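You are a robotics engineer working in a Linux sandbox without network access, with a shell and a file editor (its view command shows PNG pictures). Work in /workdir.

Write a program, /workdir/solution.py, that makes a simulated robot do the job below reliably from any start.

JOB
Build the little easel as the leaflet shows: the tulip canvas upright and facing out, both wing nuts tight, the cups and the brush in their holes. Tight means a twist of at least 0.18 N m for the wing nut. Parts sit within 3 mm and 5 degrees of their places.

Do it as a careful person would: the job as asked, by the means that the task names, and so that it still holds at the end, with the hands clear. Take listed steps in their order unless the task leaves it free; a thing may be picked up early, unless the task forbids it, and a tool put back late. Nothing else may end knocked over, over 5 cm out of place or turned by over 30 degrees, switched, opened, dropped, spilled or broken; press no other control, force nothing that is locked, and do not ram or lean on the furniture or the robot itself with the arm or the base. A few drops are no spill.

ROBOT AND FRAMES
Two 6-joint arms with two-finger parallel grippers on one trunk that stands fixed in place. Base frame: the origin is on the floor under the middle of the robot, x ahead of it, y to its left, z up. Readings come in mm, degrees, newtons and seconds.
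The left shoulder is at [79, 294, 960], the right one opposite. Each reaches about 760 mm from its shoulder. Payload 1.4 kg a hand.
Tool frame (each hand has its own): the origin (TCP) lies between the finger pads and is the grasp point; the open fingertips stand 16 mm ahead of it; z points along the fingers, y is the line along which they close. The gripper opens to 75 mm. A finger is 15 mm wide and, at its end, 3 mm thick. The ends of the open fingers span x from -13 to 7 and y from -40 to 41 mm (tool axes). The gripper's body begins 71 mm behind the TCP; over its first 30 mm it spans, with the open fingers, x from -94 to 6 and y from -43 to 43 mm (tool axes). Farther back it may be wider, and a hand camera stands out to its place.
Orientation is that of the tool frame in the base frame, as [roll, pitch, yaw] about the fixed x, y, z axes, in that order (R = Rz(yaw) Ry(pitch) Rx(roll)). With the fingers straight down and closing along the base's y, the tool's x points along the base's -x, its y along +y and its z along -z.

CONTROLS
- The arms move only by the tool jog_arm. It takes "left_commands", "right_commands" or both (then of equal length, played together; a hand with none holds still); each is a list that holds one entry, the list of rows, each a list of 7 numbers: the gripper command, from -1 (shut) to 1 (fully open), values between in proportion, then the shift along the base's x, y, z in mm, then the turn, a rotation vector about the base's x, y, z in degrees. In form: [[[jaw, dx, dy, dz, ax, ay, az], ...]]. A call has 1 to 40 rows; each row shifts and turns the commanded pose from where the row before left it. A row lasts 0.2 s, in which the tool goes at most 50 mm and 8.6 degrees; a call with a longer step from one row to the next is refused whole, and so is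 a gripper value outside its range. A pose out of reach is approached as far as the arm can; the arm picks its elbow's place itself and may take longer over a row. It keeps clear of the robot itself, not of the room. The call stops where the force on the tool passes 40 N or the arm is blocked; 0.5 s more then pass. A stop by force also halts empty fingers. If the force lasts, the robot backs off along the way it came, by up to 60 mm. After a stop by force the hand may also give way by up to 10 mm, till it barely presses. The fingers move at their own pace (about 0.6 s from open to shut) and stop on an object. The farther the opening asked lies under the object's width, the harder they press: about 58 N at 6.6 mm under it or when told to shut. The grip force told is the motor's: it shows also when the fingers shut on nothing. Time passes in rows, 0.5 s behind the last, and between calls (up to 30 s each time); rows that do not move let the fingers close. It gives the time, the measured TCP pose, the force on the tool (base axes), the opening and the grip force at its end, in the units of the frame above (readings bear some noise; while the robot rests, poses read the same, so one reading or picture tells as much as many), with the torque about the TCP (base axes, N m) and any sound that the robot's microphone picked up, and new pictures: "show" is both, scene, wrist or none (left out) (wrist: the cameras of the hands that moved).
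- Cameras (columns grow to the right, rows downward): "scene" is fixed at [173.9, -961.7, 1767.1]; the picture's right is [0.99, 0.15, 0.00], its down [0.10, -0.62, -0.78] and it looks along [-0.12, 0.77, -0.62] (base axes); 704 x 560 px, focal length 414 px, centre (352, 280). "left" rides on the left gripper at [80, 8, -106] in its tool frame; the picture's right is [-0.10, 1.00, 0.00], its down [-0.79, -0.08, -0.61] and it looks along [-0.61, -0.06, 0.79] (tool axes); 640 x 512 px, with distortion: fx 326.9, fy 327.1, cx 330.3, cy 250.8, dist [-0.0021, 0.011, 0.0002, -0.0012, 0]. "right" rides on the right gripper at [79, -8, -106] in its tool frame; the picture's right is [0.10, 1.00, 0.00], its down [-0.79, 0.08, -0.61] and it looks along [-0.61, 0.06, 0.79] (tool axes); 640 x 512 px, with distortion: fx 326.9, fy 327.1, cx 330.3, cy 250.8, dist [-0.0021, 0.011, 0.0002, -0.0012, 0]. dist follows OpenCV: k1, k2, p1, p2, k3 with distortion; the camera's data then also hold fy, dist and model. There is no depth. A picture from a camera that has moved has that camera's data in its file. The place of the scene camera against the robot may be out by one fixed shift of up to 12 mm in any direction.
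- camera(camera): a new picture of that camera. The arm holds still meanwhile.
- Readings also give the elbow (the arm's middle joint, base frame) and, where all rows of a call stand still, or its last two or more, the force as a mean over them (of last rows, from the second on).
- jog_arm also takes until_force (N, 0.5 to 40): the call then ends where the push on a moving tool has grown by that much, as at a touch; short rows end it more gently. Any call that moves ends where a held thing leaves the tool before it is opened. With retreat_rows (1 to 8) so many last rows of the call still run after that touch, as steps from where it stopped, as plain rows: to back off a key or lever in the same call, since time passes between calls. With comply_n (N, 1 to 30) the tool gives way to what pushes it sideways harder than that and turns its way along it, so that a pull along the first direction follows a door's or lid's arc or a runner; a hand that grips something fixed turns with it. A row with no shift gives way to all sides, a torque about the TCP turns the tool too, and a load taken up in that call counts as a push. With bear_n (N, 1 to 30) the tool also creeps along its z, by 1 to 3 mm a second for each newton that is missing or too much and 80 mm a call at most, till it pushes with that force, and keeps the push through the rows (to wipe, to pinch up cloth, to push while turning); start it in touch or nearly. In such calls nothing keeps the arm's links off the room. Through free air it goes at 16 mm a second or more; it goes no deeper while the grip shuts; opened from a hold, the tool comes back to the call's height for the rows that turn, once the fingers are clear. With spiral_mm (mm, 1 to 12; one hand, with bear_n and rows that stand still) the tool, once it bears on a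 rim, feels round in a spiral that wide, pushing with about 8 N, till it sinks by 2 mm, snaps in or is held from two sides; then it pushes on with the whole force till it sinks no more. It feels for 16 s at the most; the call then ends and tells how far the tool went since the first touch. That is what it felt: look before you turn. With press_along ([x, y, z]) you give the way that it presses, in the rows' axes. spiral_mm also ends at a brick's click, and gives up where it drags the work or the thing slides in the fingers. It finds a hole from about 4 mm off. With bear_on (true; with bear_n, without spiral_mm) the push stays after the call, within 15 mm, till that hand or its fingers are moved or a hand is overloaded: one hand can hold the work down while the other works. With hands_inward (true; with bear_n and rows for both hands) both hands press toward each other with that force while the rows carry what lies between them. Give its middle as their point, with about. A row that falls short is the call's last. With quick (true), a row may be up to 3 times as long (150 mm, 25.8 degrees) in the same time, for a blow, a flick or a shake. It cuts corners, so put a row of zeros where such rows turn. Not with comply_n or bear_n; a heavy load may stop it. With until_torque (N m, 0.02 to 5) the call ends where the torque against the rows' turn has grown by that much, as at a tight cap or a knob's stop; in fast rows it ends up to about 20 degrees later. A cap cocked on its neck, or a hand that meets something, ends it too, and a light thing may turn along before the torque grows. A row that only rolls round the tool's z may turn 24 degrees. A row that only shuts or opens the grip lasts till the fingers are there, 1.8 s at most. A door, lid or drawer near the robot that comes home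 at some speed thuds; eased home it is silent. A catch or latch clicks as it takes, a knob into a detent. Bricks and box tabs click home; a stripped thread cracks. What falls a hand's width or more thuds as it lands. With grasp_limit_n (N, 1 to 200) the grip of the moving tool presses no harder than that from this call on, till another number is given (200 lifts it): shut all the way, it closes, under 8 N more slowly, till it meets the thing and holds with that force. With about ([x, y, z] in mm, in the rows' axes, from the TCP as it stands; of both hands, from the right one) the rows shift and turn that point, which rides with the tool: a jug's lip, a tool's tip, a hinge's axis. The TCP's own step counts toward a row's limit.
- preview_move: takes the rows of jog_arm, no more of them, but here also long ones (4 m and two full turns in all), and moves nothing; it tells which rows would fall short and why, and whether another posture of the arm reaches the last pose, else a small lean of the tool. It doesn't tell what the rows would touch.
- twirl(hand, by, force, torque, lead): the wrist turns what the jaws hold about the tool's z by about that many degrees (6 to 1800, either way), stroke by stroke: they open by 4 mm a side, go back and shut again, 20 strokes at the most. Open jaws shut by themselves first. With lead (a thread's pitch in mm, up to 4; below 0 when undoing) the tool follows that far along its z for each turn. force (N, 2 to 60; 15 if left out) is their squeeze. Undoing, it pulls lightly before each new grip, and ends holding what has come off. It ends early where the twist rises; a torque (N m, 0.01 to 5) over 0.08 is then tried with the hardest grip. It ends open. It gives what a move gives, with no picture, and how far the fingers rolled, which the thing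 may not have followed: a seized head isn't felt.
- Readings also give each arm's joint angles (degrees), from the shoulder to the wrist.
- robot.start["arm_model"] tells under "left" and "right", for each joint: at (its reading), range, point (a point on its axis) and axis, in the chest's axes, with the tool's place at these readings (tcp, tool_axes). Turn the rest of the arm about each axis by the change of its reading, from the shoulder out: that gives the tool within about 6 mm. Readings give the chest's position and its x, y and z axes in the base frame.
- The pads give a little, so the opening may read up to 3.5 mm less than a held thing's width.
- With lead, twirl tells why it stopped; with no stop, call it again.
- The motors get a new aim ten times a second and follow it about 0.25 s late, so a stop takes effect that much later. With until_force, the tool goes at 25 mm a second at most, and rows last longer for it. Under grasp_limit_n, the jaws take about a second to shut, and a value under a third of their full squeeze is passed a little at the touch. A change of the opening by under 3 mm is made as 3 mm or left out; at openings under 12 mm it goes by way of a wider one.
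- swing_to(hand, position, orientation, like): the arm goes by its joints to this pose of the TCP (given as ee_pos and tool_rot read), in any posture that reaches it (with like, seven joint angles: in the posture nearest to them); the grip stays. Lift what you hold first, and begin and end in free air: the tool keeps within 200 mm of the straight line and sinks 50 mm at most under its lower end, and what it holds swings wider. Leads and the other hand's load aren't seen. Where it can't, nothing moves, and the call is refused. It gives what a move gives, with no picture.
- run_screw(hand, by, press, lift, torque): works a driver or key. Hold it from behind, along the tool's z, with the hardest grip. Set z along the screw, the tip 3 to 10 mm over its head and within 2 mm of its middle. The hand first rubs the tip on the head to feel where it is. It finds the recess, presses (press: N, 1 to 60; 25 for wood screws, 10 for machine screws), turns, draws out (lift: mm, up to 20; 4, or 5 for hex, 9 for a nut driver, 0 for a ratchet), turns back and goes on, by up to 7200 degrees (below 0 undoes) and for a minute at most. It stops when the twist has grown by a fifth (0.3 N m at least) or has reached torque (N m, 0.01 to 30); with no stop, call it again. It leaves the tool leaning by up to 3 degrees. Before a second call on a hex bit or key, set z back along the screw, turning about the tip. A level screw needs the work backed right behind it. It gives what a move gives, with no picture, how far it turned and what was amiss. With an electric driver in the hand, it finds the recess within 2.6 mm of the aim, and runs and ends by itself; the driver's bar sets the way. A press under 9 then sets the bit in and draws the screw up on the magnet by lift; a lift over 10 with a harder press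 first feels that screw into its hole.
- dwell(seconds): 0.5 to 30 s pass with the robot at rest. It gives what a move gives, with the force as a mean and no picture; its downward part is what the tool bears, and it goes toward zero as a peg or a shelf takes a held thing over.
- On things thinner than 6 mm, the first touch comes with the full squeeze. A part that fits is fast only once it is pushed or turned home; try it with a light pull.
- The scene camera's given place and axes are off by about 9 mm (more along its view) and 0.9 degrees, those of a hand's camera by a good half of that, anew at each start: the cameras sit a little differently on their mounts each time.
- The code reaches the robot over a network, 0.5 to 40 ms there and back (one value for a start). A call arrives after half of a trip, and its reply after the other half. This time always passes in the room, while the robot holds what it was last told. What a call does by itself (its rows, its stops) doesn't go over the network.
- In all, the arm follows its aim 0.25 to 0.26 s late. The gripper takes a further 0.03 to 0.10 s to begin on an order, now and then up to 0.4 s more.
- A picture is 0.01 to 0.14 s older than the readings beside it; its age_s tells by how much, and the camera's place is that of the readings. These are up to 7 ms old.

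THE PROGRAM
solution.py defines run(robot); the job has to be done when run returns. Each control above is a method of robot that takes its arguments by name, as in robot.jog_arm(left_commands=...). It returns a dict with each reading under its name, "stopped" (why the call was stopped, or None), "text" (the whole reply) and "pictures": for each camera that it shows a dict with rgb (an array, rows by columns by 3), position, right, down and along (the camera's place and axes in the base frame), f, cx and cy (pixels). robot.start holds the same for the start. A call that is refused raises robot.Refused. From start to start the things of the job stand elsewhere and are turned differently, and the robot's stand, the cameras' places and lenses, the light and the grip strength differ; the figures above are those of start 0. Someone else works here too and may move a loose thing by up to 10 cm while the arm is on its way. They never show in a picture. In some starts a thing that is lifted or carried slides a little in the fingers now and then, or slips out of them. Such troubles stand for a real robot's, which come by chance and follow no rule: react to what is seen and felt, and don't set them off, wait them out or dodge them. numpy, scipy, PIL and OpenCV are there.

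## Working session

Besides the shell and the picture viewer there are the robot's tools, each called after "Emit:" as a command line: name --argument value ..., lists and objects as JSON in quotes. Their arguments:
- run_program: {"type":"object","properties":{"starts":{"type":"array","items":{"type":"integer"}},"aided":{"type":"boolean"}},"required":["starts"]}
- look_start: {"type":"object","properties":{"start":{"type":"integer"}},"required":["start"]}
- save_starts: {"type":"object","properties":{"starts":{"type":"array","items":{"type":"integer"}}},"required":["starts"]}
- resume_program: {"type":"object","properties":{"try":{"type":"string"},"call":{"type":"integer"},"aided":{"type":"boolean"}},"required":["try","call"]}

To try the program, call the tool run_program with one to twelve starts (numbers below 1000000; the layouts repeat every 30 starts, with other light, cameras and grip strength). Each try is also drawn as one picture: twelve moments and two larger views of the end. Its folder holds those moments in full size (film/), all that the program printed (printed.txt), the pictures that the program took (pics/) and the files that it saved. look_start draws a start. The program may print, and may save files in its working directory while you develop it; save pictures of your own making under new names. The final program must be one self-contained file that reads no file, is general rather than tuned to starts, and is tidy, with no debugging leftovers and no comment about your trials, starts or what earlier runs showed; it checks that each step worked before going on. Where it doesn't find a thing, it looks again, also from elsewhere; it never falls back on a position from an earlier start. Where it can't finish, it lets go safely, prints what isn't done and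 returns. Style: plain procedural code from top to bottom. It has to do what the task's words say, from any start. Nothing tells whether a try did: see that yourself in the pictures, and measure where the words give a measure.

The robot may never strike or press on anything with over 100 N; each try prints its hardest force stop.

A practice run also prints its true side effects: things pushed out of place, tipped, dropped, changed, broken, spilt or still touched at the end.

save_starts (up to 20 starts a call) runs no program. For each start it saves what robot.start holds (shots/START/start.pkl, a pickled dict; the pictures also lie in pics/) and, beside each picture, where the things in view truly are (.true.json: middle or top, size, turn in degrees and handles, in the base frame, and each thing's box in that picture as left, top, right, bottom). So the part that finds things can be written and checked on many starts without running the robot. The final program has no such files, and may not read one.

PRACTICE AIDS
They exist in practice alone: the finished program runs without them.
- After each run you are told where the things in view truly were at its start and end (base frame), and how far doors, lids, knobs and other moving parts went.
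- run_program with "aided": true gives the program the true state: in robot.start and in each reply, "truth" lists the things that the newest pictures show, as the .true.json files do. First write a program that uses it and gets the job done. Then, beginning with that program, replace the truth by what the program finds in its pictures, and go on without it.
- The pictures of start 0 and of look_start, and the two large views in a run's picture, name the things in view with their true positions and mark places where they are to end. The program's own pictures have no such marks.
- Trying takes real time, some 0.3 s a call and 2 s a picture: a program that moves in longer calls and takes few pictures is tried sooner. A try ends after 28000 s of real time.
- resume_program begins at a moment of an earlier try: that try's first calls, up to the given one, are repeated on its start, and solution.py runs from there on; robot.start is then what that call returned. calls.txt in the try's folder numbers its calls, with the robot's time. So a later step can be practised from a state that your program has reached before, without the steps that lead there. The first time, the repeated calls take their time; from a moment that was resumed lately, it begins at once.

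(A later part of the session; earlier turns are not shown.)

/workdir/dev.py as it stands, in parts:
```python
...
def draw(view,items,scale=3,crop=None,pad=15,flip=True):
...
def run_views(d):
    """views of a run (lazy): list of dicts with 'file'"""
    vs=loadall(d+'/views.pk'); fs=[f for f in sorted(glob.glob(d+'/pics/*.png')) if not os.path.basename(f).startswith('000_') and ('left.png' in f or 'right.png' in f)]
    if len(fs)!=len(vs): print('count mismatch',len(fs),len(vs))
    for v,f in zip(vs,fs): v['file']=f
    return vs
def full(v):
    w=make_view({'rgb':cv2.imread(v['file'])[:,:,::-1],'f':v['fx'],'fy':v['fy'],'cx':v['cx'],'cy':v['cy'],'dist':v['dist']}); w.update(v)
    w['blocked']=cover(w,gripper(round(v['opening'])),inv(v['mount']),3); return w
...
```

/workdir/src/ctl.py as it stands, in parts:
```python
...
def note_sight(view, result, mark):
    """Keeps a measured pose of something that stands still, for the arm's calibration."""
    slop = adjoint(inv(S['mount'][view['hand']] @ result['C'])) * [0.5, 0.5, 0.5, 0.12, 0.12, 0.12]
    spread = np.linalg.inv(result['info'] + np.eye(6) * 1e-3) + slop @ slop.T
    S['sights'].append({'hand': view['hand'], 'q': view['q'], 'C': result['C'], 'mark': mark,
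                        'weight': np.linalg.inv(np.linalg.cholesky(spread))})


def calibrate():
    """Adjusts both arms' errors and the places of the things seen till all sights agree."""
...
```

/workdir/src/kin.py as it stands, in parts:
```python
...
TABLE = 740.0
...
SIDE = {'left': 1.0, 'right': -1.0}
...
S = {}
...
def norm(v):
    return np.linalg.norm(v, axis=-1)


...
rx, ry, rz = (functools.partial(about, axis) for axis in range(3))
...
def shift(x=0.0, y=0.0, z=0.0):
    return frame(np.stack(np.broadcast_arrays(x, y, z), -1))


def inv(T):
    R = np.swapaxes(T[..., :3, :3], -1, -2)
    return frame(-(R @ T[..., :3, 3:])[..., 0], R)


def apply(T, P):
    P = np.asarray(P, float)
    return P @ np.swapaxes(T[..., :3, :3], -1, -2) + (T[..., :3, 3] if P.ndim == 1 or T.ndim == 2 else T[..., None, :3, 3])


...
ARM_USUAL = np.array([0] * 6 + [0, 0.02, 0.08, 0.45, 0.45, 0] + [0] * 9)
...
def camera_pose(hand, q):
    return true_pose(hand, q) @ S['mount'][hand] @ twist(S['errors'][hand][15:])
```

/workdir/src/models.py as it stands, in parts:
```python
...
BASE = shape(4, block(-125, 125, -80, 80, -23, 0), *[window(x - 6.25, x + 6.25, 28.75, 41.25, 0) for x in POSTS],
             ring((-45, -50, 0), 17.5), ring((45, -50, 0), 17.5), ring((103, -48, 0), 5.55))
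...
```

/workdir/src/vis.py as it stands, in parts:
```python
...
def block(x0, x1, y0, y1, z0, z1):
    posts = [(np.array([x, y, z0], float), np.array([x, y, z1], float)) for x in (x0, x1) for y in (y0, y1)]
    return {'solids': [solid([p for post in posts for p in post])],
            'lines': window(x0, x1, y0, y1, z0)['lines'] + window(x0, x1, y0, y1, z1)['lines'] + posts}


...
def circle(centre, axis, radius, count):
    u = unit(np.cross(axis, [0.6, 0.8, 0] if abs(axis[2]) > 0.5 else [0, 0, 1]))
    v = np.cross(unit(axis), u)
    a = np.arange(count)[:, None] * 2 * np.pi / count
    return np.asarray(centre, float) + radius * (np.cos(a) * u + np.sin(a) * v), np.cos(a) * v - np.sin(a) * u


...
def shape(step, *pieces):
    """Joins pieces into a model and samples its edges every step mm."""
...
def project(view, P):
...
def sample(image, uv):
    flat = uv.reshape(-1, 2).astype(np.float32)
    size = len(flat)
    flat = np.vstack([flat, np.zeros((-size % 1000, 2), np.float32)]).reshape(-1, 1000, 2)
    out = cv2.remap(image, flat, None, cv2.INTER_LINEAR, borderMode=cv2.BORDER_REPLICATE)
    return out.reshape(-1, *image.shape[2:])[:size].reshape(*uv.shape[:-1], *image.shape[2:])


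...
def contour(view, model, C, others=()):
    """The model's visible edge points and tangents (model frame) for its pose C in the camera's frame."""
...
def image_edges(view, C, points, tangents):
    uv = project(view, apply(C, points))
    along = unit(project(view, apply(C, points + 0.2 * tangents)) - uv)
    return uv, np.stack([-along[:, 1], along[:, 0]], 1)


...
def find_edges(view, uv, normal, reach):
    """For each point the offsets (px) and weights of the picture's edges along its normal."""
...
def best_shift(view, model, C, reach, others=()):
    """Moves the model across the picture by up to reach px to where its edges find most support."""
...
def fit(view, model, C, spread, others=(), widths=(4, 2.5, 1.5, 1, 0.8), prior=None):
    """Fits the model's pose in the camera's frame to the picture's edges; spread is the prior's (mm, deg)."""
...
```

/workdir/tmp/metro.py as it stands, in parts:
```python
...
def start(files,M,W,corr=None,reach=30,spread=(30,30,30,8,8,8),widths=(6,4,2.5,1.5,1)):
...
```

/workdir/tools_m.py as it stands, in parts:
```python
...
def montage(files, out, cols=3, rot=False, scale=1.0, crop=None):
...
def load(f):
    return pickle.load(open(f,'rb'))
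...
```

```bash
cd /workdir; cat src/ctl.py; echo ------; cat src/devlog.py; echo -----; cat src/dev1.py; echo -----; cat src/t4.py; echo -----; cat dev.py; cat tools_m.py
```

```text
# ---------------------------------------------------------------- moving

def reading(hand):
    now = S['now']
    return frame(now[hand + '_ee_pos'], Rotation.from_euler('xyz', now[hand + '_tool_rot'], degrees=True).as_matrix())


def angles(hand):
    return joints(hand, reading(hand))[0]


def tool(hand):
    return true_pose(hand, angles(hand))


def opening(hand):
    return S['now'][hand + '_opening']


def send(hand, aims, width=None, **options):
    """Plays the aims (commanded poses) row by row. True if the call ran to its end."""
    if width is not None:
        S['jaw'][hand] = float(np.clip(width / 37.5 - 1, -1, 1))
    for first in range(0, len(aims), 40):
        part = np.concatenate([[S['aim'][hand]], aims[first:first + 40]])
        rows = [[S['jaw'][hand]] + row for row in gap(part[:-1], part[1:]).tolist()]
        S['now'] = S['robot'].jog_arm(**{hand + '_commands': [rows]}, **options)
        short = S['now']['stopped'] or 'out of reach' in S['now']['text']
        log_call(hand, part, options)
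        S['aim'][hand] = reading(hand) if short else part[-1]
        if short:
            return False
    return True


def in_rows(hand, path, pace):
    """Cuts a path of joint angles into commanded poses, at most pace mm and degrees apart."""
    aims = [S['aim'][hand]]
    for a, b in zip([joints(hand, aims[0])[0]] + list(path[:-1]), path):
        count = int(np.abs(b - a).max() / 9) + 1
        while True:
            poses = np.concatenate([aims[-1:], forward(hand, np.linspace(a, b, count + 1)[1:])])
            steps = gap(poses[:-1], poses[1:])
            excess = max(norm(steps[:, :3]).max() / pace[0], norm(steps[:, 3:]).max() / pace[1])
            if excess <= 1:
                break
            count = int(count * excess) + 1
        aims += list(poses[1:])
    return np.array(aims[1:])


def set_grip(hand, width, rows=3, **options):
    send(hand, np.array([S['aim'][hand]] * rows), width, **options)


# ---------------------------------------------------------------- calibration

def look(hand):
    """A picture of the hand's camera, with the camera's pose and the hand itself masked out."""
    reply = S['robot'].camera(camera=hand)
    view = make_view(reply['pictures'][hand])
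    view.update(hand=hand, q=angles(hand), opening=opening(hand))
    view['pose'] = camera_pose(hand, view['q'])
    view['blocked'] = cover(view, gripper(round(view['opening'])), inv(S['mount'][hand]), 3)
    log_view(view, reply)
    return view


def misses(sights, marks):
    out = np.zeros((len(sights), 6))
    for hand in SIDE:
        own = [i for i, sight in enumerate(sights) if sight['hand'] == hand]
        if own:
            q, C, mark = (np.array([sights[i][key] for i in own]) for key in ('q', 'C', 'mark'))
            out[own] = untwist(inv(marks[mark]) @ camera_pose(hand, q) @ C)
    return out


def note_sight(view, result, mark):
    """Keeps a measured pose of something that stands still, for the arm's calibration."""
    slop = adjoint(inv(S['mount'][view['hand']] @ result['C'])) * [0.5, 0.5, 0.5, 0.12, 0.12, 0.12]
    spread = np.linalg.inv(result['info'] + np.eye(6) * 1e-3) + slop @ slop.T
    S['sights'].append({'hand': view['hand'], 'q': view['q'], 'C': result['C'], 'mark': mark,
                        'weight': np.linalg.inv(np.linalg.cholesky(spread))})


def calibrate():
    """Adjusts both arms' errors and the places of the things seen till all sights agree."""
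    sights, size = S['sights'], len(ARM_USUAL)
    weights = np.array([sight['weight'] for sight in sights])
    own = np.array([sight['mark'] for sight in sights])
    for scale in (30, 8, 4, 3):
        marks = np.array(S['marks'])
        miss = misses(sights, marks)
        J = np.zeros((len(sights), 6, 2 * size + 3 * len(marks)))
        for k in range(size):
            for hand in SIDE:
                S['errors'][hand][k] += 0.01
            change = (misses(sights, marks) - miss) / 0.01
            for i, hand in enumerate(SIDE):
                S['errors'][hand][k] -= 0.01
                J[:, :, i * size + k] = change * np.array([sight['hand'] == hand for sight in sights])[:, None]
        for k, step in enumerate(np.eye(3) * 0.01):
            J[np.arange(len(sights)), :, 2 * size + 3 * own + k] = (misses(sights, nudged(marks, step)) - miss) / 0.01
        miss = (weights @ miss[..., None])[..., 0]
        trust = 1 / np.sqrt(1 + (norm(miss) / scale) ** 2)
        J = ((weights @ J) * trust[:, None, None]).reshape(6 * len(sights), -1)
        hold = 1 / np.concatenate([ARM_SPREAD, ARM_SPREAD, np.full(3 * len(marks), 100.0)]) ** 2
        away = np.concatenate([S['errors'][hand] - ARM_USUAL for hand in SIDE] + [np.zeros(3 * len(marks))])
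        step = -np.linalg.solve(J.T @ J + np.diag(hold), J.T @ (miss * trust[:, None]).ravel() + hold * away)
        for i, hand in enumerate(SIDE):
            S['errors'][hand] += step[i * size:(i + 1) * size]
        S['marks'] = list(nudged(marks, step[2 * size:].reshape(-1, 3)))
    log('calibrate', len(sights), np.sort(norm(miss))[[len(miss) // 2, -1]], *[S['errors'][hand].round(1) for hand in SIDE])


def nudged(T, step):
    """The pose slid over the table and turned about its own origin by step (x, y, yaw)."""
    step = np.asarray(step, float)
    return frame(T[..., :3, 3] + step * [1, 1, 0], (rz(step[..., 2]) @ T)[..., :3, :3])


def begin(robot):
    S.clear()
    S.update(robot=robot, now=robot.start, sights=[], marks=[], jaw={hand: 1.0 for hand in SIDE},
             errors={hand: ARM_USUAL.copy() for hand in SIDE}, mount={hand: mount(hand) for hand in SIDE})
    S['aim'] = {hand: reading(hand) for hand in SIDE}


def find_camera(hand):
    views = []
    for width in (30, 50, 75):
        set_grip(hand, width, 4)
        views.append(look(hand))
        views[-1]['blocked'][:] = 0
    S['mount'][hand], support = find_mount(hand, views)
    log('mount', hand, untwist(inv(mount(hand)) @ S['mount'][hand]), support)
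------
import pickle, time, os
np.set_printoptions(precision=2,suppress=True,linewidth=220)
D={'n':0,'v':0,'log':None,'calls':[],'t0':time.process_time()}
def log(*a):
    if D['log'] is None: D['log']=open('log.txt','w')
    print(f"[{D['n']}]",*[round(float(x),2) if isinstance(x,(float,np.floating)) else x for x in a],file=D['log']); D['log'].flush()
def log_call(hand,part,options):
    D['n']+=1; r=S['now']
    with open('calls.pk','ab') as f: pickle.dump(dict(n=D['n'],hand=hand,aims=part[[0,-2,-1]],rows=len(part)-1,options=options,jaw=S['jaw'][hand],now={k:v for k,v in r.items() if k!='pictures'}),f)
    if r['stopped'] or 'reach' in r['text']: log('!!',hand,r['stopped'],[l for l in r['text'].split('\n') if 'reach' in l])
def log_view(view,reply):
    D['n']+=1; view['n']=D['n']
    d={k:v for k,v in view.items() if k not in ('rgb','gx','gy','blocked')}; d['mount']=S['mount'][view['hand']]; d['truth']=D['truth']=reply.get('truth')
    with open('views.pk','ab') as f: pickle.dump(d,f)
def truth(name,hand=None):
    r=S['robot'].camera(camera=hand or 'scene'); D['n']+=1
    return [t for t in r.get('truth',[]) if t['name']==name]
-----
def go(h,T,w=None,pace=(35,7),**k):
    q,sl=solve_arm(h,T)
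    if sl<0: log('unreachable',T[:3,3],q); return False
    return send(h,in_rows(h,[q],pace),w,**k)
def fix(h,T,n=4):
    for i in range(n):
        e=gap(tool(h),T); log('  err',e)
        if norm(e[:3])<0.3: break
        A=S['aim'][h]; send(h,frame(A[:3,3]+e[:3],rot(e[3:])@A[:3,:3])[None])
def line(h,d,n,w=None,**k):
    A=S['aim'][h]; return send(h,between(A,frame(d)@A,n),w,**k)
def see(h,M,W,spread,reach=0):
    v=look(h); C=inv(v['pose'])@W
    if reach: C=best_shift(v,M,C,reach)
    r=fit(v,M,C,spread,widths=(8,6,4,2.5,1.5,1,.8) if reach else (4,2.5,1.5,1,.8)); r['W']=v['pose']@r['C']
    return v,r
def calib(robot,W):
    c=W[:3,3]; rng=np.random.default_rng(1); S['marks']=[W]
    for h in SIDE: go(h,frame([220,SIDE[h]*420,960],DOWN))
    for h in SIDE:
        find_camera(h); n=0
        while n<6:
            R=(rz(rng.uniform(-90,90)-SIDE[h]*35)@ry(-rng.uniform(0,50))@rx(rng.uniform(-15,15)))[:3,:3]@DOWN
            T=frame(c+[rng.uniform(-40,20),rng.uniform(-50,50),0]-R@[rng.uniform(-10,30),0,rng.uniform(100,220)],R)
            if solve_arm(h,T)[1]<5 or T[2,3]<905 or apply(T,[85,0,-106])[2]<910 or T[0,3]<220 or T[0,3]>c[0]+20: continue
            go(h,T); n+=1
            v,r=see(h,BASE,S['marks'][0],[30,30,30,8,8,8],45); log(r['support'],r['count'])
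            if r['support']>.85: note_sight(v,r,0); calibrate()
        go(h,frame([220,SIDE[h]*420,960],DOWN))
-----
def aimed(hand, x, y, z, yaw, pitch):
    s = SIDE[hand]
    return shift(x, s * y, z) @ rz(s * yaw) @ ry(-pitch) @ frame(R=DOWN)
SURVEY = [(300, 400, 990, 80, 0), (340, 470, 1000, 55, 22), (400, 370, 1020, 5, 25), (300, 330, 1000, 0, 0), (300, 200, 990, -90, 0), (330, 110, 1000, -80, 22), (400, 110, 1020, -15, 25), (310, 100, 990, -20, 0)]
PARK = (250, 480, 1000, 30, 10)
def run(robot):
    begin(robot)
    go('right',aimed('right',*PARK))
    for h in SIDE:
        go(h,aimed(h,*PARK)); find_camera(h)
        for p in SURVEY:
            go(h,aimed(h,*p)); look(h)
        if robot.start['pictures']['scene']['position'][0]>0:
            for p in ((300,100,930,-130,30),(300,400,930,130,10)):
                go(h,aimed(h,*p)); look(h)
        go(h,aimed(h,*PARK))
-----
import sys,os,glob
os.chdir('/workdir')
for f in ('kin','vis','models','ctl','plan','find'):
    if os.path.exists(f'src/{f}.py'): exec(compile(open(f'src/{f}.py').read(),f'src/{f}.py','exec'))
from tools_m import *
np.set_printoptions(precision=2,suppress=True,linewidth=180)
def campose(p): return frame(p['position'],Rotation.from_matrix(np.array([p['right'],p['down'],p['along']]).T).as_matrix())
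def draw(view,items,scale=3,crop=None,pad=15,flip=True):
    im=view['rgb'][:,:,::-1].astype(np.uint8); uvs=[]
    for model,C,*o in items:
        pts,_,_=contour(view,model,C,*o); uvs.append(project(view,apply(C,pts)))
    if crop is None:
        a=np.vstack(uvs); crop=(max(0,int(a[:,0].min()-pad)),max(0,int(a[:,1].min()-pad)),int(a[:,0].max()+pad),int(a[:,1].max()+pad))
    im=im[crop[1]:crop[3],crop[0]:crop[2]]
    if scale>50: scale=scale/max(im.shape[:2])
    im=cv2.resize(im,None,fx=scale,fy=scale,interpolation=cv2.INTER_CUBIC)
    for k,uv in enumerate(uvs):
        for u,v in (uv-crop[:2]+0.5)*scale-0.5: cv2.circle(im,(int(u*8),int(v*8)),8,((255,255,0),(255,0,255),(0,255,0),(0,0,255))[k%4],-1,cv2.LINE_AA,3)
    return np.ascontiguousarray(im[::-1,::-1]) if flip else im
def rectify(view,C,x0,x1,y0,y1,z,s=6,grid=10):
    g=np.stack(np.meshgrid(x0+(np.arange((x1-x0)*s))/s,y1-np.arange((y1-y0)*s)/s,[z]),-1)[:,:,0]
    im=sample(view['rgb'],project(view,apply(C,g)))[:,:,::-1].astype(np.uint8).copy(); ov=im.copy()
    for x in range(int(np.ceil(x0/grid))*grid,x1,grid):
        cv2.line(ov,((x-x0)*s,0),((x-x0)*s,9999),(255,255,255),1); cv2.putText(im,str(x),((x-x0)*s+1,10),0,0.35,(255,255,0),1)
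    for y in range(int(np.ceil(y0/grid))*grid,y1,grid):
        cv2.line(ov,(0,(y1-y)*s),(9999,(y1-y)*s),(255,255,255),1); cv2.putText(im,str(y),(0,(y1-y)*s-1),0,0.35,(255,255,0),1)
    return cv2.addWeighted(im,0.75,ov,0.25,0)
import json
def run_views(d):
    """views of a run (lazy): list of dicts with 'file'"""
    vs=loadall(d+'/views.pk'); fs=[f for f in sorted(glob.glob(d+'/pics/*.png')) if not os.path.basename(f).startswith('000_') and ('left.png' in f or 'right.png' in f)]
    if len(fs)!=len(vs): print('count mismatch',len(fs),len(vs))
    for v,f in zip(vs,fs): v['file']=f
    return vs
def full(v):
    w=make_view({'rgb':cv2.imread(v['file'])[:,:,::-1],'f':v['fx'],'fy':v['fy'],'cx':v['cx'],'cy':v['cy'],'dist':v['dist']}); w.update(v)
    w['blocked']=cover(w,gripper(round(v['opening'])),inv(v['mount']),3); return w
def rd(r,h): return frame(r[h+'_ee_pos'],Rotation.from_euler('xyz',r[h+'_tool_rot'],degrees=True).as_matrix())
def log(*a): pass
import cv2, numpy as np, sys
def montage(files, out, cols=3, rot=False, scale=1.0, crop=None):
    ims=[]
    for f in files:
        im=cv2.imread(f) if isinstance(f,str) else f
        if crop: im=im[crop[1]:crop[3],crop[0]:crop[2]]
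        if rot: im=im[::-1,::-1]
        im=cv2.resize(im,None,fx=scale,fy=scale,interpolation=cv2.INTER_CUBIC if scale>1 else cv2.INTER_AREA)
        if isinstance(f,str): cv2.putText(im,f.split('/')[-1][:-4],(3,14),0,0.5,(0,255,255),1)
        ims.append(im)
    h=max(i.shape[0] for i in ims); w=max(i.shape[1] for i in ims)
    rows=(len(ims)+cols-1)//cols
    M=np.zeros((rows*h,cols*w,3),np.uint8)
    for k,im in enumerate(ims): M[k//cols*h:k//cols*h+im.shape[0],k%cols*w:k%cols*w+im.shape[1]]=im
    cv2.imwrite(out,M)
import pickle, glob
def load(f):
    return pickle.load(open(f,'rb'))
def bgr(f):
    d=load(f); im=np.ascontiguousarray(d['pic']['rgb'][:,:,::-1]); return im
def pk(files,out,cols=3,scale=1.0,crop=None,rot=True):
    ims=[]
    for f in files:
        im=bgr(f)
        if crop: im=im[crop[1]:crop[3],crop[0]:crop[2]]
        if rot: im=im[::-1,::-1]
        im=cv2.resize(im,None,fx=scale,fy=scale,interpolation=cv2.INTER_CUBIC if scale>1 else cv2.INTER_AREA)
        cv2.putText(im,f.split('/')[-1][:-4],(3,14),0,0.5,(0,255,255),1); ims.append(im)
    montage(ims,out,cols)
def loadall(f):
    out=[]
    with open(f,'rb') as fh:
        while True:
            try: out.append(pickle.load(fh))
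            except EOFError: return out
```

```bash
cd /workdir; ls runs/012_start50 runs/012_start50/pics | head -60; python3 -c "
exec(open('dev.py').read())
vs=run_views('runs/012_start50')
print(vs[5].keys())
for t in vs[5]['truth']: print(t)
"; cat shots/2/pics/000_scene.true.json | python3 -c "
import json,sys
d=json.load(sys.stdin)
print(type(d))
for t in (d if isinstance(d,list) else d['things']): print(t)"
```

```text
runs/012_start50:
calls.pk
calls.txt
film
film.png
log.txt
pics
printed.txt
solution.py
views.pk

runs/012_start50/pics:
000_left.json
000_left.png
000_right.json
000_right.png
000_scene.json
000_scene.png
005_left.json
005_left.png
007_left.json
007_left.png
009_left.json
009_left.png
012_left.json
012_left.png
014_left.json
014_left.png
016_left.json
016_left.png
019_left.json
019_left.png
021_left.json
021_left.png
023_left.json
023_left.png
026_left.json
026_left.png
028_left.json
028_left.png
033_right.json
033_right.png
035_right.json
035_right.png
038_right.json
038_right.png
040_right.json
040_right.png
042_right.json
042_right.png
045_right.json
045_right.png
047_right.json
047_right.png
049_right.json
049_right.png
052_right.json
052_right.png
054_right.json
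054_right.png
dict_keys(['fx', 'fy', 'cx', 'cy', 'dist', 'hand', 'q', 'opening', 'pose', 'n', 'mount', 'truth', 'file'])
{'name': 'easel base', 'centre': [514.0, -88.0, 753.0], 'size': [250.0, 160.0, 26.0], 'yaw': -94.0, 'tilt': 0, 'foot_top_z': [740.0, 766.0]}
{'name': 'canvas ledge', 'centre': [675.0, -395.0, 753.0], 'size': [190.0, 51.0, 26.0], 'yaw': 77.0, 'tilt': 0, 'foot_top_z': [740.0, 766.0]}
{'name': 'tulip canvas', 'centre': [575.0, 160.0, 790.0], 'size': [150.0, 12.0, 90.0], 'yaw': -90.0, 'tilt': 0, 'foot_top_z': [745.0, 835.0]}
{'name': 'canvas clamp', 'centre': [496.0, 145.0, 746.0], 'size': [144.0, 56.0, 12.0], 'yaw': -83.0, 'tilt': 0, 'foot_top_z': [740.0, 752.0]}
{'name': 'easel crossbar', 'centre': [402.0, -301.0, 746.0], 'size': [144.0, 22.0, 12.0], 'yaw': -55.0, 'tilt': 0, 'foot_top_z': [740.0, 752.0]}
{'name': 'red paintbrush', 'centre': [565.0, -280.0, 809.0], 'size': [10.0, 10.0, 130.0], 'yaw': -90.0, 'tilt': 0, 'foot_top_z': [744.0, 874.0]}
{'name': 'easel upright', 'centre': [408.0, 234.0, 748.0], 'size': [16.0, 48.0, 201.0], 'yaw': 95.0, 'tilt': 90, 'foot_top_z': [740.0, 756.0]}
{'name': 'ledge peg', 'centre': [651.0, 133.0, 747.0], 'size': [14.0, 42.0, 14.0], 'yaw': 157.0, 'tilt': 0, 'foot_top_z': [740.0, 754.0]}
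{'name': 'washer', 'centre': [560.0, -333.0, 757.0], 'size': [20.0, 20.0, 2.0], 'yaw': -90.0, 'tilt': 0, 'foot_top_z': [756.0, 758.0]}
{'name': 'dipper cup', 'centre': [318.0, -119.0, 761.0], 'size': [33.0, 33.0, 42.0], 'yaw': 117.0, 'tilt': 0, 'foot_top_z': [740.0, 782.0]}
{'name': 'easel upright', 'centre': [311.0, 216.0, 748.0], 'size': [16.0, 48.0, 201.0], 'yaw': 98.0, 'tilt': 90, 'foot_top_z': [740.0, 756.0]}
{'name': 'ledge peg', 'centre': [382.0, -132.0, 747.0], 'size': [14.0, 42.0, 14.0], 'yaw': -52.0, 'tilt': 0, 'foot_top_z': [740.0, 754.0]}
{'name': 'washer', 'centre': [565.0, -380.0, 757.0], 'size': [20.0, 20.0, 2.0], 'yaw': -90.0, 'tilt': 0, 'foot_top_z': [756.0, 758.0]}
{'name': 'dipper cup', 'centre': [506.0, -478.0, 761.0], 'size': [33.0, 33.0, 42.0], 'yaw': 34.0, 'tilt': 0, 'foot_top_z': [740.0, 782.0]}
{'name': 'wing nut', 'centre': [640.0, -92.0, 748.0], 'size': [30.0, 14.0, 16.0], 'yaw': -83.0, 'tilt': 0, 'foot_top_z': [740.0, 756.0]}
{'name': 'wing nut', 'centre': [413.0, -450.0, 748.0], 'size': [30.0, 14.0, 16.0], 'yaw': -165.0, 'tilt': 0, 'foot_top_z': [740.0, 756.0]}
<class 'dict'>
{'name': 'easel base', 'centre': [481.0, 126.0, 753.0], 'size': [250.0, 160.0, 26.0], 'yaw': -96.0, 'tilt': 0, 'foot_top_z': [740.0, 766.0], 'box': [108, 148, 176, 193]}
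{'name': 'canvas ledge', 'centre': [424.0, -215.0, 753.0], 'size': [190.0, 51.0, 26.0], 'yaw': 100.0, 'tilt': 0, 'foot_top_z': [740.0, 766.0], 'box': [189, 118, 206, 141]}
{'name': 'tulip canvas', 'centre': [525.0, 360.0, 790.0], 'size': [150.0, 12.0, 90.0], 'yaw': -90.0, 'tilt': 0, 'foot_top_z': [745.0, 835.0], 'box': [80, 173, 113, 214]}
{'name': 'canvas clamp', 'centre': [466.0, 399.0, 746.0], 'size': [144.0, 56.0, 12.0], 'yaw': -97.0, 'tilt': 0, 'foot_top_z': [740.0, 752.0], 'box': [88, 198, 126, 225]}
{'name': 'easel crossbar', 'centre': [299.0, -39.0, 746.0], 'size': [144.0, 22.0, 12.0], 'yaw': 96.0, 'tilt': 0, 'foot_top_z': [740.0, 752.0], 'box': [201, 148, 209, 156]}
{'name': 'red paintbrush', 'centre': [515.0, -80.0, 809.0], 'size': [10.0, 10.0, 130.0], 'yaw': -90.0, 'tilt': 0, 'foot_top_z': [744.0, 874.0]}
{'name': 'easel upright', 'centre': [350.0, 413.0, 748.0], 'size': [16.0, 48.0, 201.0], 'yaw': 92.0, 'tilt': 90, 'foot_top_z': [740.0, 756.0], 'box': [116, 202, 148, 236]}
{'name': 'ledge peg', 'centre': [321.0, 227.0, 747.0], 'size': [14.0, 42.0, 14.0], 'yaw': -172.0, 'tilt': 0, 'foot_top_z': [740.0, 754.0], 'box': [159, 189, 166, 197]}
{'name': 'washer', 'centre': [515.0, -135.0, 757.0], 'size': [20.0, 20.0, 2.0], 'yaw': -90.0, 'tilt': 0, 'foot_top_z': [756.0, 758.0]}
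{'name': 'dipper cup', 'centre': [302.0, -261.0, 761.0], 'size': [33.0, 33.0, 42.0], 'yaw': 36.0, 'tilt': 0, 'foot_top_z': [740.0, 782.0], 'box': [218, 123, 226, 135]}
{'name': 'easel upright', 'centre': [247.0, 428.0, 748.0], 'size': [16.0, 48.0, 201.0], 'yaw': 97.0, 'tilt': 90, 'foot_top_z': [740.0, 756.0], 'box': [140, 209, 166, 245]}
{'name': 'ledge peg', 'centre': [352.0, -31.0, 747.0], 'size': [14.0, 42.0, 14.0], 'yaw': -35.0, 'tilt': 0, 'foot_top_z': [740.0, 754.0]}
{'name': 'washer', 'centre': [515.0, -180.0, 757.0], 'size': [20.0, 20.0, 2.0], 'yaw': -90.0, 'tilt': 0, 'foot_top_z': [756.0, 758.0]}
{'name': 'wing nut', 'centre': [325.0, -195.0, 748.0], 'size': [30.0, 14.0, 16.0], 'yaw': 15.0, 'tilt': 0, 'foot_top_z': [740.0, 756.0]}
{'name': 'wing nut', 'centre': [603.0, -105.0, 748.0], 'size': [30.0, 14.0, 16.0], 'yaw': -168.0, 'tilt': 0, 'foot_top_z': [740.0, 756.0]}
{'name': 'leaflet', 'centre': [707.0, 182.0, 873.0], 'size': [420.0, 193.0, 265.0], 'yaw': -91.0, 'tilt': 0, 'foot_top_z': [740.0, 1005.0], 'box': [17, 88, 137, 204]}
```

View /workdir/start0/pics/000_scene.png

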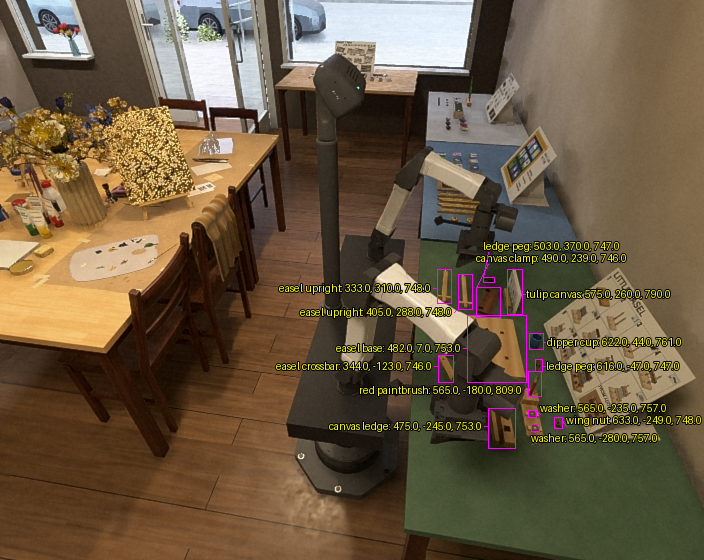

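```bash
cd /workdir; cat > tmp/p1.py <<'EOF'
exec(open('dev.py').read())
vs=run_views('runs/012_start48')
print(len(vs))
ims=[]
M=shape(8,block(-80,160,-425,425,800,880))
for k in (3,7,11,12,13+3,13+11):
    v=full(vs[k]); ims.append(draw(v,[(M,inv(v['pose']))],1,(0,0,640,512)))
montage(ims,'tmp/a.png',3,scale=0.8)
EOF
python3 tmp/p1.py; cat runs/012_start48/log.txt | head; python3 -c "
import pickle;d=pickle.load(open('/workdir/shots/2/start.pkl','rb'));print(d.keys());print(d['text'][:1500])"
```

```text
26
[8] mount left [ 4.54  1.95 10.83 -0.27  0.28  0.17] 0.99
[36] mount right [-2.22  0.07  9.23  0.12  0.55 -0.25] 1.0
dict_keys(['stopped', 'text', 'time', 'left_ee_pos', 'left_tool_rot', 'left_force', 'left_ft_torque', 'left_opening', 'left_gripper_force', 'left_joint angles', 'left_elbow', 'right_ee_pos', 'right_tool_rot', 'right_force', 'right_ft_torque', 'right_opening', 'right_gripper_force', 'right_joint angles', 'right_elbow', 'chest position', 'chest axes', 'pictures', 'arm_model'])
time: 0.0
left_ee_pos: [349.8, 180.2, 962.1]
left_tool_rot: [179.2, -0.8, -179.9]
left_force: [-0.3, 0.5, 0.0]
left_ft_torque: [0.0, -0.03, 0.02]
left_opening: 75.0
left_gripper_force: 0.0
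left_joint angles: [19.9, 19.2, 0.0, 86.3, 75.5, 90.4, 20.0]
left_elbow: [160.0, 263.9, 1208.9]
right_ee_pos: [282.8, -428.8, 984.7]
right_tool_rot: [-179.3, -0.2, 179.9]
right_force: [-0.3, 0.3, -0.2]
right_ft_torque: [-0.02, -0.01, 0.03]
right_opening: 75.0
right_gripper_force: 0.0
right_joint angles: [-25.4, 5.1, 0.0, 98.3, 76.5, 90.7, -25.3]
right_elbow: [98.9, -318.9, 1223.1]
chest position: [0.1, 0.1, 960.1]
chest axes: [[1.0, 0.0, 0.0], [0.0, 1.0, 0.0], [0.0, 0.0, 1.0]]
```

View /workdir/tmp/a.png

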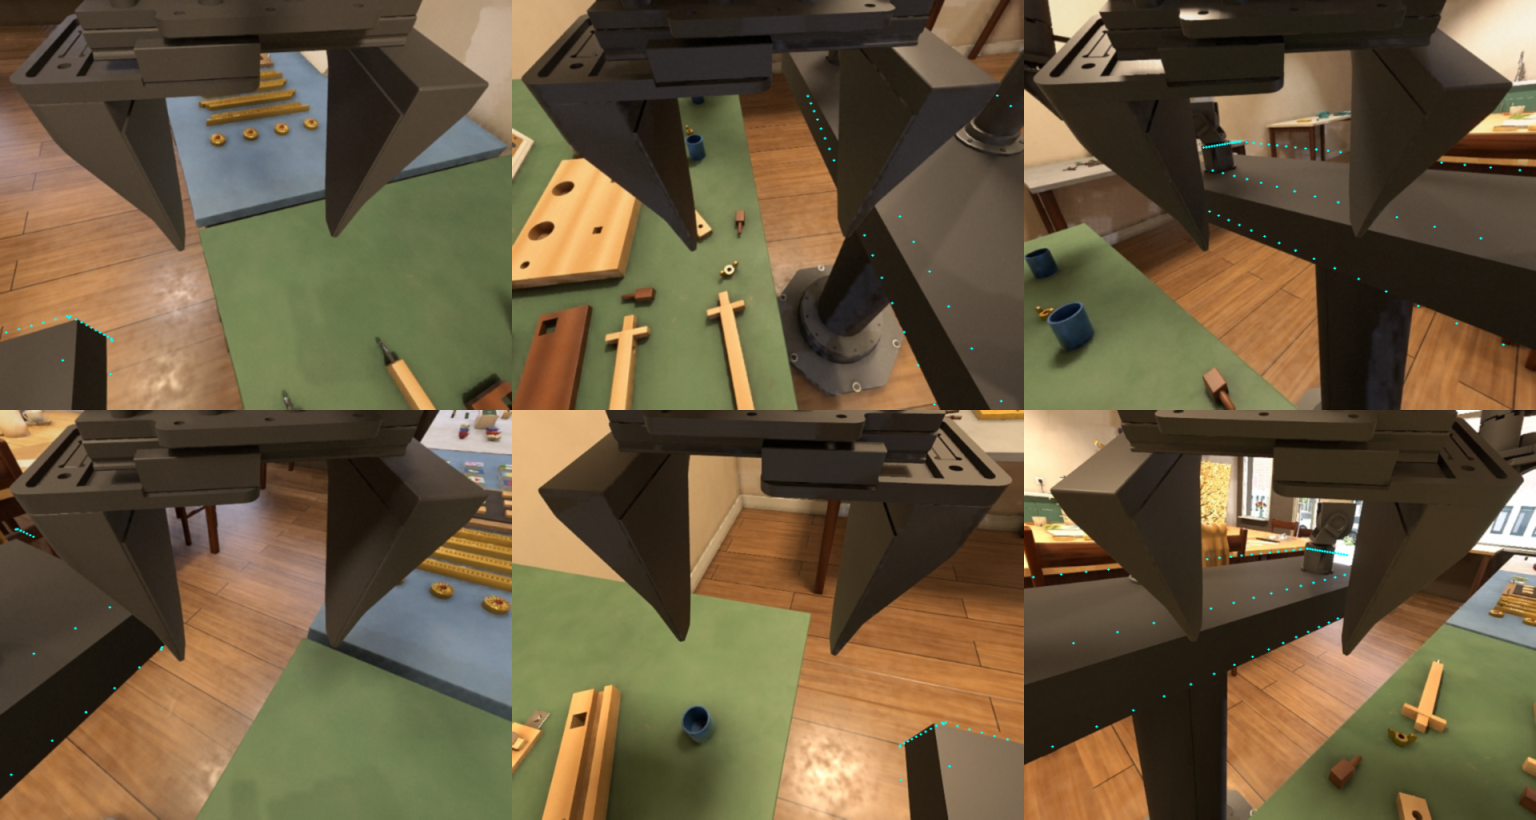

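```bash
cd /workdir; cat >> dev.py <<'EOF'
def truth_pose(t):
    c=np.array(t['centre'],float); n=t['name']; T=shift(*c)@rz(t['yaw'])
    return T
def calibrated(d,verbose=False):
    """survey views of a run, calibrated against the base (found by truth)"""
    vs=[full(v) for v in run_views(d)]
    S.clear(); S.update(sights=[],errors={h:ARM_USUAL.copy() for h in SIDE},mount={})
    for v in vs: S['mount'][v['hand']]=v['mount']
    tr={}
    for v in vs:
        for t in v['truth'] or []: tr[(t['name'],tuple(t['centre']))]=t
    b=[t for t in tr.values() if t['name']=='easel base'][0]
    S['marks']=[truth_pose(b)@shift(z=13)]
    vs=[v for v in vs if v['opening']>70]
    for rnd in range(2):
        S['sights']=[]
        for v in vs:
            v['pose']=camera_pose(v['hand'],v['q']); C=inv(v['pose'])@S['marks'][0]
            if rnd==0: C=best_shift(v,BASE,C,45)
            r=fit(v,BASE,C,[30,30,30,8,8,8],widths=(8,6,4,2.5,1.5,1,.8))
            if verbose: print(v['n'],r['count'],round(r['support'],2))
            if r['support']>.75 and r['count']>100: note_sight(v,r,0)
        calibrate()
    for v in vs: v['pose']=camera_pose(v['hand'],v['q'])
    return vs,list(tr.values())
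EOF
cat > tmp/p1.py <<'EOF'
exec(open('dev.py').read())
from scipy.optimize import minimize
vs,tr=calibrated('runs/012_start48')
print(len(S['sights']),S['marks'][0][:3,3],tr[0])
use=[vs[k] for k in (1,5,9,10,12,21)]
def score(p):
    M=shape(8,block(-80,p[0],-p[1],p[1],p[2],p[3])); s=0
    for v in use:
        C=inv(v['pose']); pts,tg,_=contour(v,M,C); k=pts[:,0]>0
        if k.sum()<2: continue
        uv,n=image_edges(v,C,pts[k],tg[k]); o,w=find_edges(v,uv,n,14)
        s+=(np.minimum(w*3,1)*np.exp(-.5*(o/sig)**2)).max(1).sum()
    return -s
p=[160,425,800,880]
for sig in (8,4,2):
    p=minimize(score,p,method='Nelder-Mead',options=dict(initial_simplex=np.vstack([p,p+np.eye(4)*-sig*1.5]),maxfev=150)).x; print(p,score(p))
M=shape(8,block(-80,p[0],-p[1],p[1],p[2],p[3]))
montage([draw(v,[(M,inv(v['pose']))],1,(0,0,640,512)) for v in use],'tmp/a.png',3,scale=0.6)
EOF
python3 tmp/p1.py
```

```text
12 [568.54 -45.56 766.  ] {'name': 'easel base', 'centre': [566.0, -47.0, 753.0], 'size': [250.0, 160.0, 26.0], 'yaw': 88.0, 'tilt': 0, 'foot_top_z': [740.0, 766.0]}
[165.15 434.34 793.77 858.58] -105.94039893513829
[164.32 436.7  794.37 858.39] -95.1348667757131
[164.62 436.56 794.83 858.87] -73.7452365666461
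```

View /workdir/tmp/a.png

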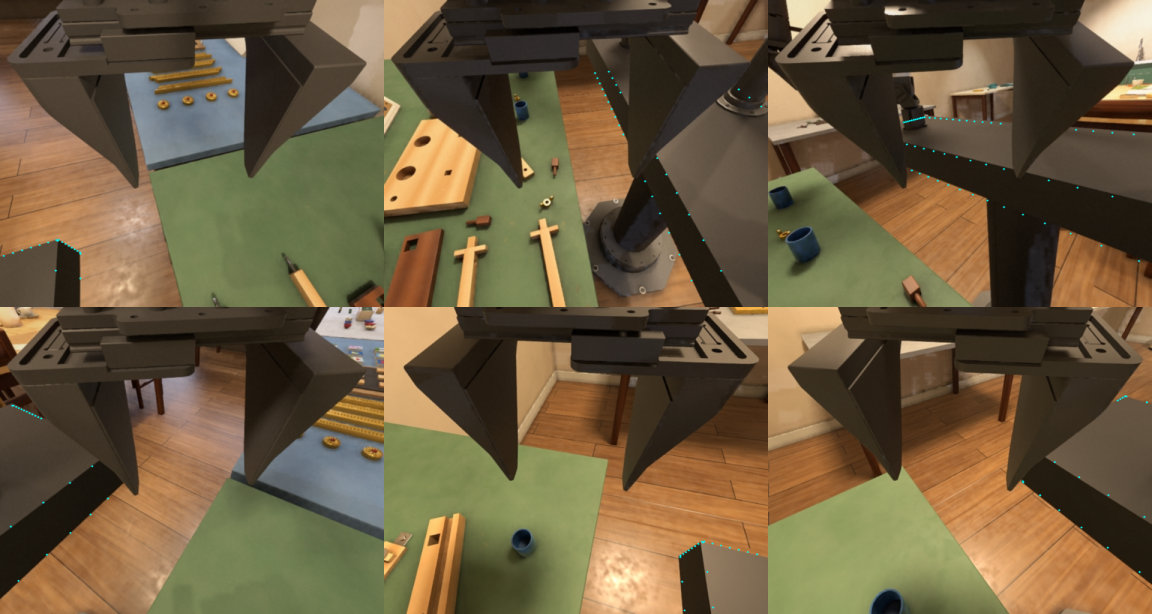

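```bash
cd /workdir
cat > tmp/p2.py <<'EOF'
exec(open('dev.py').read())
vs,tr=calibrated('runs/012_start50')
print([t for t in tr if t['name']=='leaflet'])
def mosaic(vs,z=TABLE,s=1.0):
    g=np.stack(np.meshgrid(np.arange(900,100,-1/s),np.arange(700,-750,-1/s),[z],indexing='ij'),-1)[:,:,0]
    best=np.zeros(g.shape[:2]); out=np.zeros(g.shape,np.float32)
    for v in vs:
        P=apply(inv(v['pose']),g); uv=project(v,P)
        ok=(P[...,2]>50)&(uv>2).all(-1)&(uv<[637,509]).all(-1)&(sample(v['blocked'],uv)==0)
        d=v['pose'][:3,3]-g; w=ok*d[...,2]**2/norm(d)**4
        m=w>best; out[m]=sample(v['rgb'],uv)[m]; best[m]=w[m]
    return out
im=mosaic(vs)[:,:,::-1].astype(np.uint8).copy()
for t in tr: cv2.circle(im,(int(700-t['centre'][1]),int(900-t['centre'][0])),3,(0,0,255),-1)
for x in range(100,901,100): cv2.putText(im,str(x),(0,900-x),0,.4,(255,255,0))
for y in range(-700,701,100): cv2.putText(im,str(y),(700-y,12),0,.4,(255,255,0))
cv2.imwrite('tmp/a.png',im)
EOF
python3 tmp/p2.py
python3 - <<'EOF'
import json,glob
for k in range(30):
    T={}
    for f in glob.glob(f'/workdir/shots/{k}/pics/*.true.json'):
        d=json.load(open(f))
        for t in d['things']: T[(t['name'],tuple(t['centre']))]=t
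    g=lambda n:[(int(t['centre'][0]),int(t['centre'][1]),int(t['yaw'])) for t in T.values() if t['name']==n]
    print(k,len(T),'base',g('easel base'),'leaf',g('leaflet'),'canvas',g('tulip canvas'),'ledge',g('canvas ledge'),'clamp',g('canvas clamp'))
EOF
```

```text
[]
0 16 base [(482, 7, -89)] leaf [] canvas [(575, 260, -90)] ledge [(475, -245, -88)] clamp [(490, 239, 73)]
1 16 base [(446, -69, 96)] leaf [] canvas [(575, 160, -90)] ledge [(621, -210, -91)] clamp [(490, 205, -83)]
2 16 base [(481, 126, -96)] leaf [(707, 182, -91)] canvas [(525, 360, -90)] ledge [(424, -215, 100)] clamp [(466, 399, -97)]
3 16 base [(443, -30, -92)] leaf [] canvas [(525, 210, -90)] ledge [(437, -279, 79)] clamp [(593, 126, 76)]
4 16 base [(488, 27, -89)] leaf [] canvas [(575, 260, -90)] ledge [(477, -227, -84)] clamp [(501, 309, -70)]
5 16 base [(423, 169, -91)] leaf [] canvas [(475, 410, -90)] ledge [(390, -211, 95)] clamp [(384, 415, -88)]
6 16 base [(534, -3, 93)] leaf [] canvas [(525, 260, -90)] ledge [(439, -254, -86)] clamp [(455, 313, -92)]
7 16 base [(464, 17, -93)] leaf [] canvas [(525, 260, -90)] ledge [(448, -232, -88)] clamp [(447, 290, -101)]
8 16 base [(519, -6, 11)] leaf [] canvas [(575, 260, -90)] ledge [(440, -260, -17)] clamp [(497, 245, -84)]
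9 16 base [(504, -12, -90)] leaf [] canvas [(575, 260, -90)] ledge [(500, -322, 89)] clamp [(489, 226, -83)]
10 16 base [(471, 70, -86)] leaf [(699, 94, -86)] canvas [(475, 310, -90)] ledge [(441, -352, 15)] clamp [(380, 350, 89)]
11 16 base [(390, 70, -90)] leaf [] canvas [(475, 310, -90)] ledge [(377, -185, -94)] clamp [(386, 338, -97)]
12 16 base [(442, 33, -95)] leaf [] canvas [(525, 260, -90)] ledge [(453, -378, -170)] clamp [(425, 306, -88)]
13 16 base [(466, 40, -90)] leaf [] canvas [(575, 260, -90)] ledge [(427, -325, 127)] clamp [(492, 360, 101)]
14 16 base [(451, -48, -90)] leaf [] canvas [(525, 210, -90)] ledge [(453, -332, -90)] clamp [(445, 211, -93)]
15 16 base [(440, 120, -90)] leaf [] canvas [(525, 360, -90)] ledge [(438, -138, -96)] clamp [(437, 377, 87)]
16 12 base [(452, 66, -176)] leaf [] canvas [(525, 310, -90)] ledge [(440, -204, -89)] clamp [(439, 402, 95)]
17 14 base [(368, -155, -90)] leaf [] canvas [(475, 60, -90)] ledge [(397, -537, 83)] clamp [(379, 80, -90)]
18 16 base [(566, -47, 88)] leaf [] canvas [(625, 210, -90)] ledge [(503, -327, -62)] clamp [(545, 193, -85)]
19 16 base [(476, 111, -90)] leaf [] canvas [(525, 360, -90)] ledge [(555, -254, 9)] clamp [(436, 405, -96)]
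20 16 base [(514, -88, -94)] leaf [] canvas [(575, 160, -90)] ledge [(675, -395, 77)] clamp [(496, 145, -83)]
21 15 base [(440, -35, 84)] leaf [] canvas [(525, 210, -90)] ledge [(428, -295, -92)] clamp [(450, 248, -101)]
22 16 base [(605, -15, 89)] leaf [] canvas [(625, 210, -90)] ledge [(577, -470, 0)] clamp [(549, 300, 85)]
23 12 base [(390, 20, -90)] leaf [(664, 32, -92)] canvas [(475, 260, -90)] ledge [(403, -341, 91)] clamp [(387, 348, -85)]
24 16 base [(431, -74, 179)] leaf [] canvas [(525, 110, -90)] ledge [(439, -522, 75)] clamp [(450, 120, -95)]
25 16 base [(497, -25, -93)] leaf [] canvas [(575, 210, -90)] ledge [(460, -294, -104)] clamp [(487, 289, -77)]
26 16 base [(551, -193, -7)] leaf [] canvas [(625, 110, -90)] ledge [(511, -548, 158)] clamp [(556, 104, -93)]
27 16 base [(427, 226, 5)] leaf [] canvas [(475, 410, -90)] ledge [(374, -136, -87)] clamp [(401, 410, 83)]
28 16 base [(408, 125, -92)] leaf [(672, 211, -89)] canvas [(475, 360, -90)] ledge [(374, -158, -90)] clamp [(383, 451, -93)]
29 15 base [(490, 120, -90)] leaf [] canvas [(575, 360, -90)] ledge [(499, -288, 160)] clamp [(714, 356, 94)]
```

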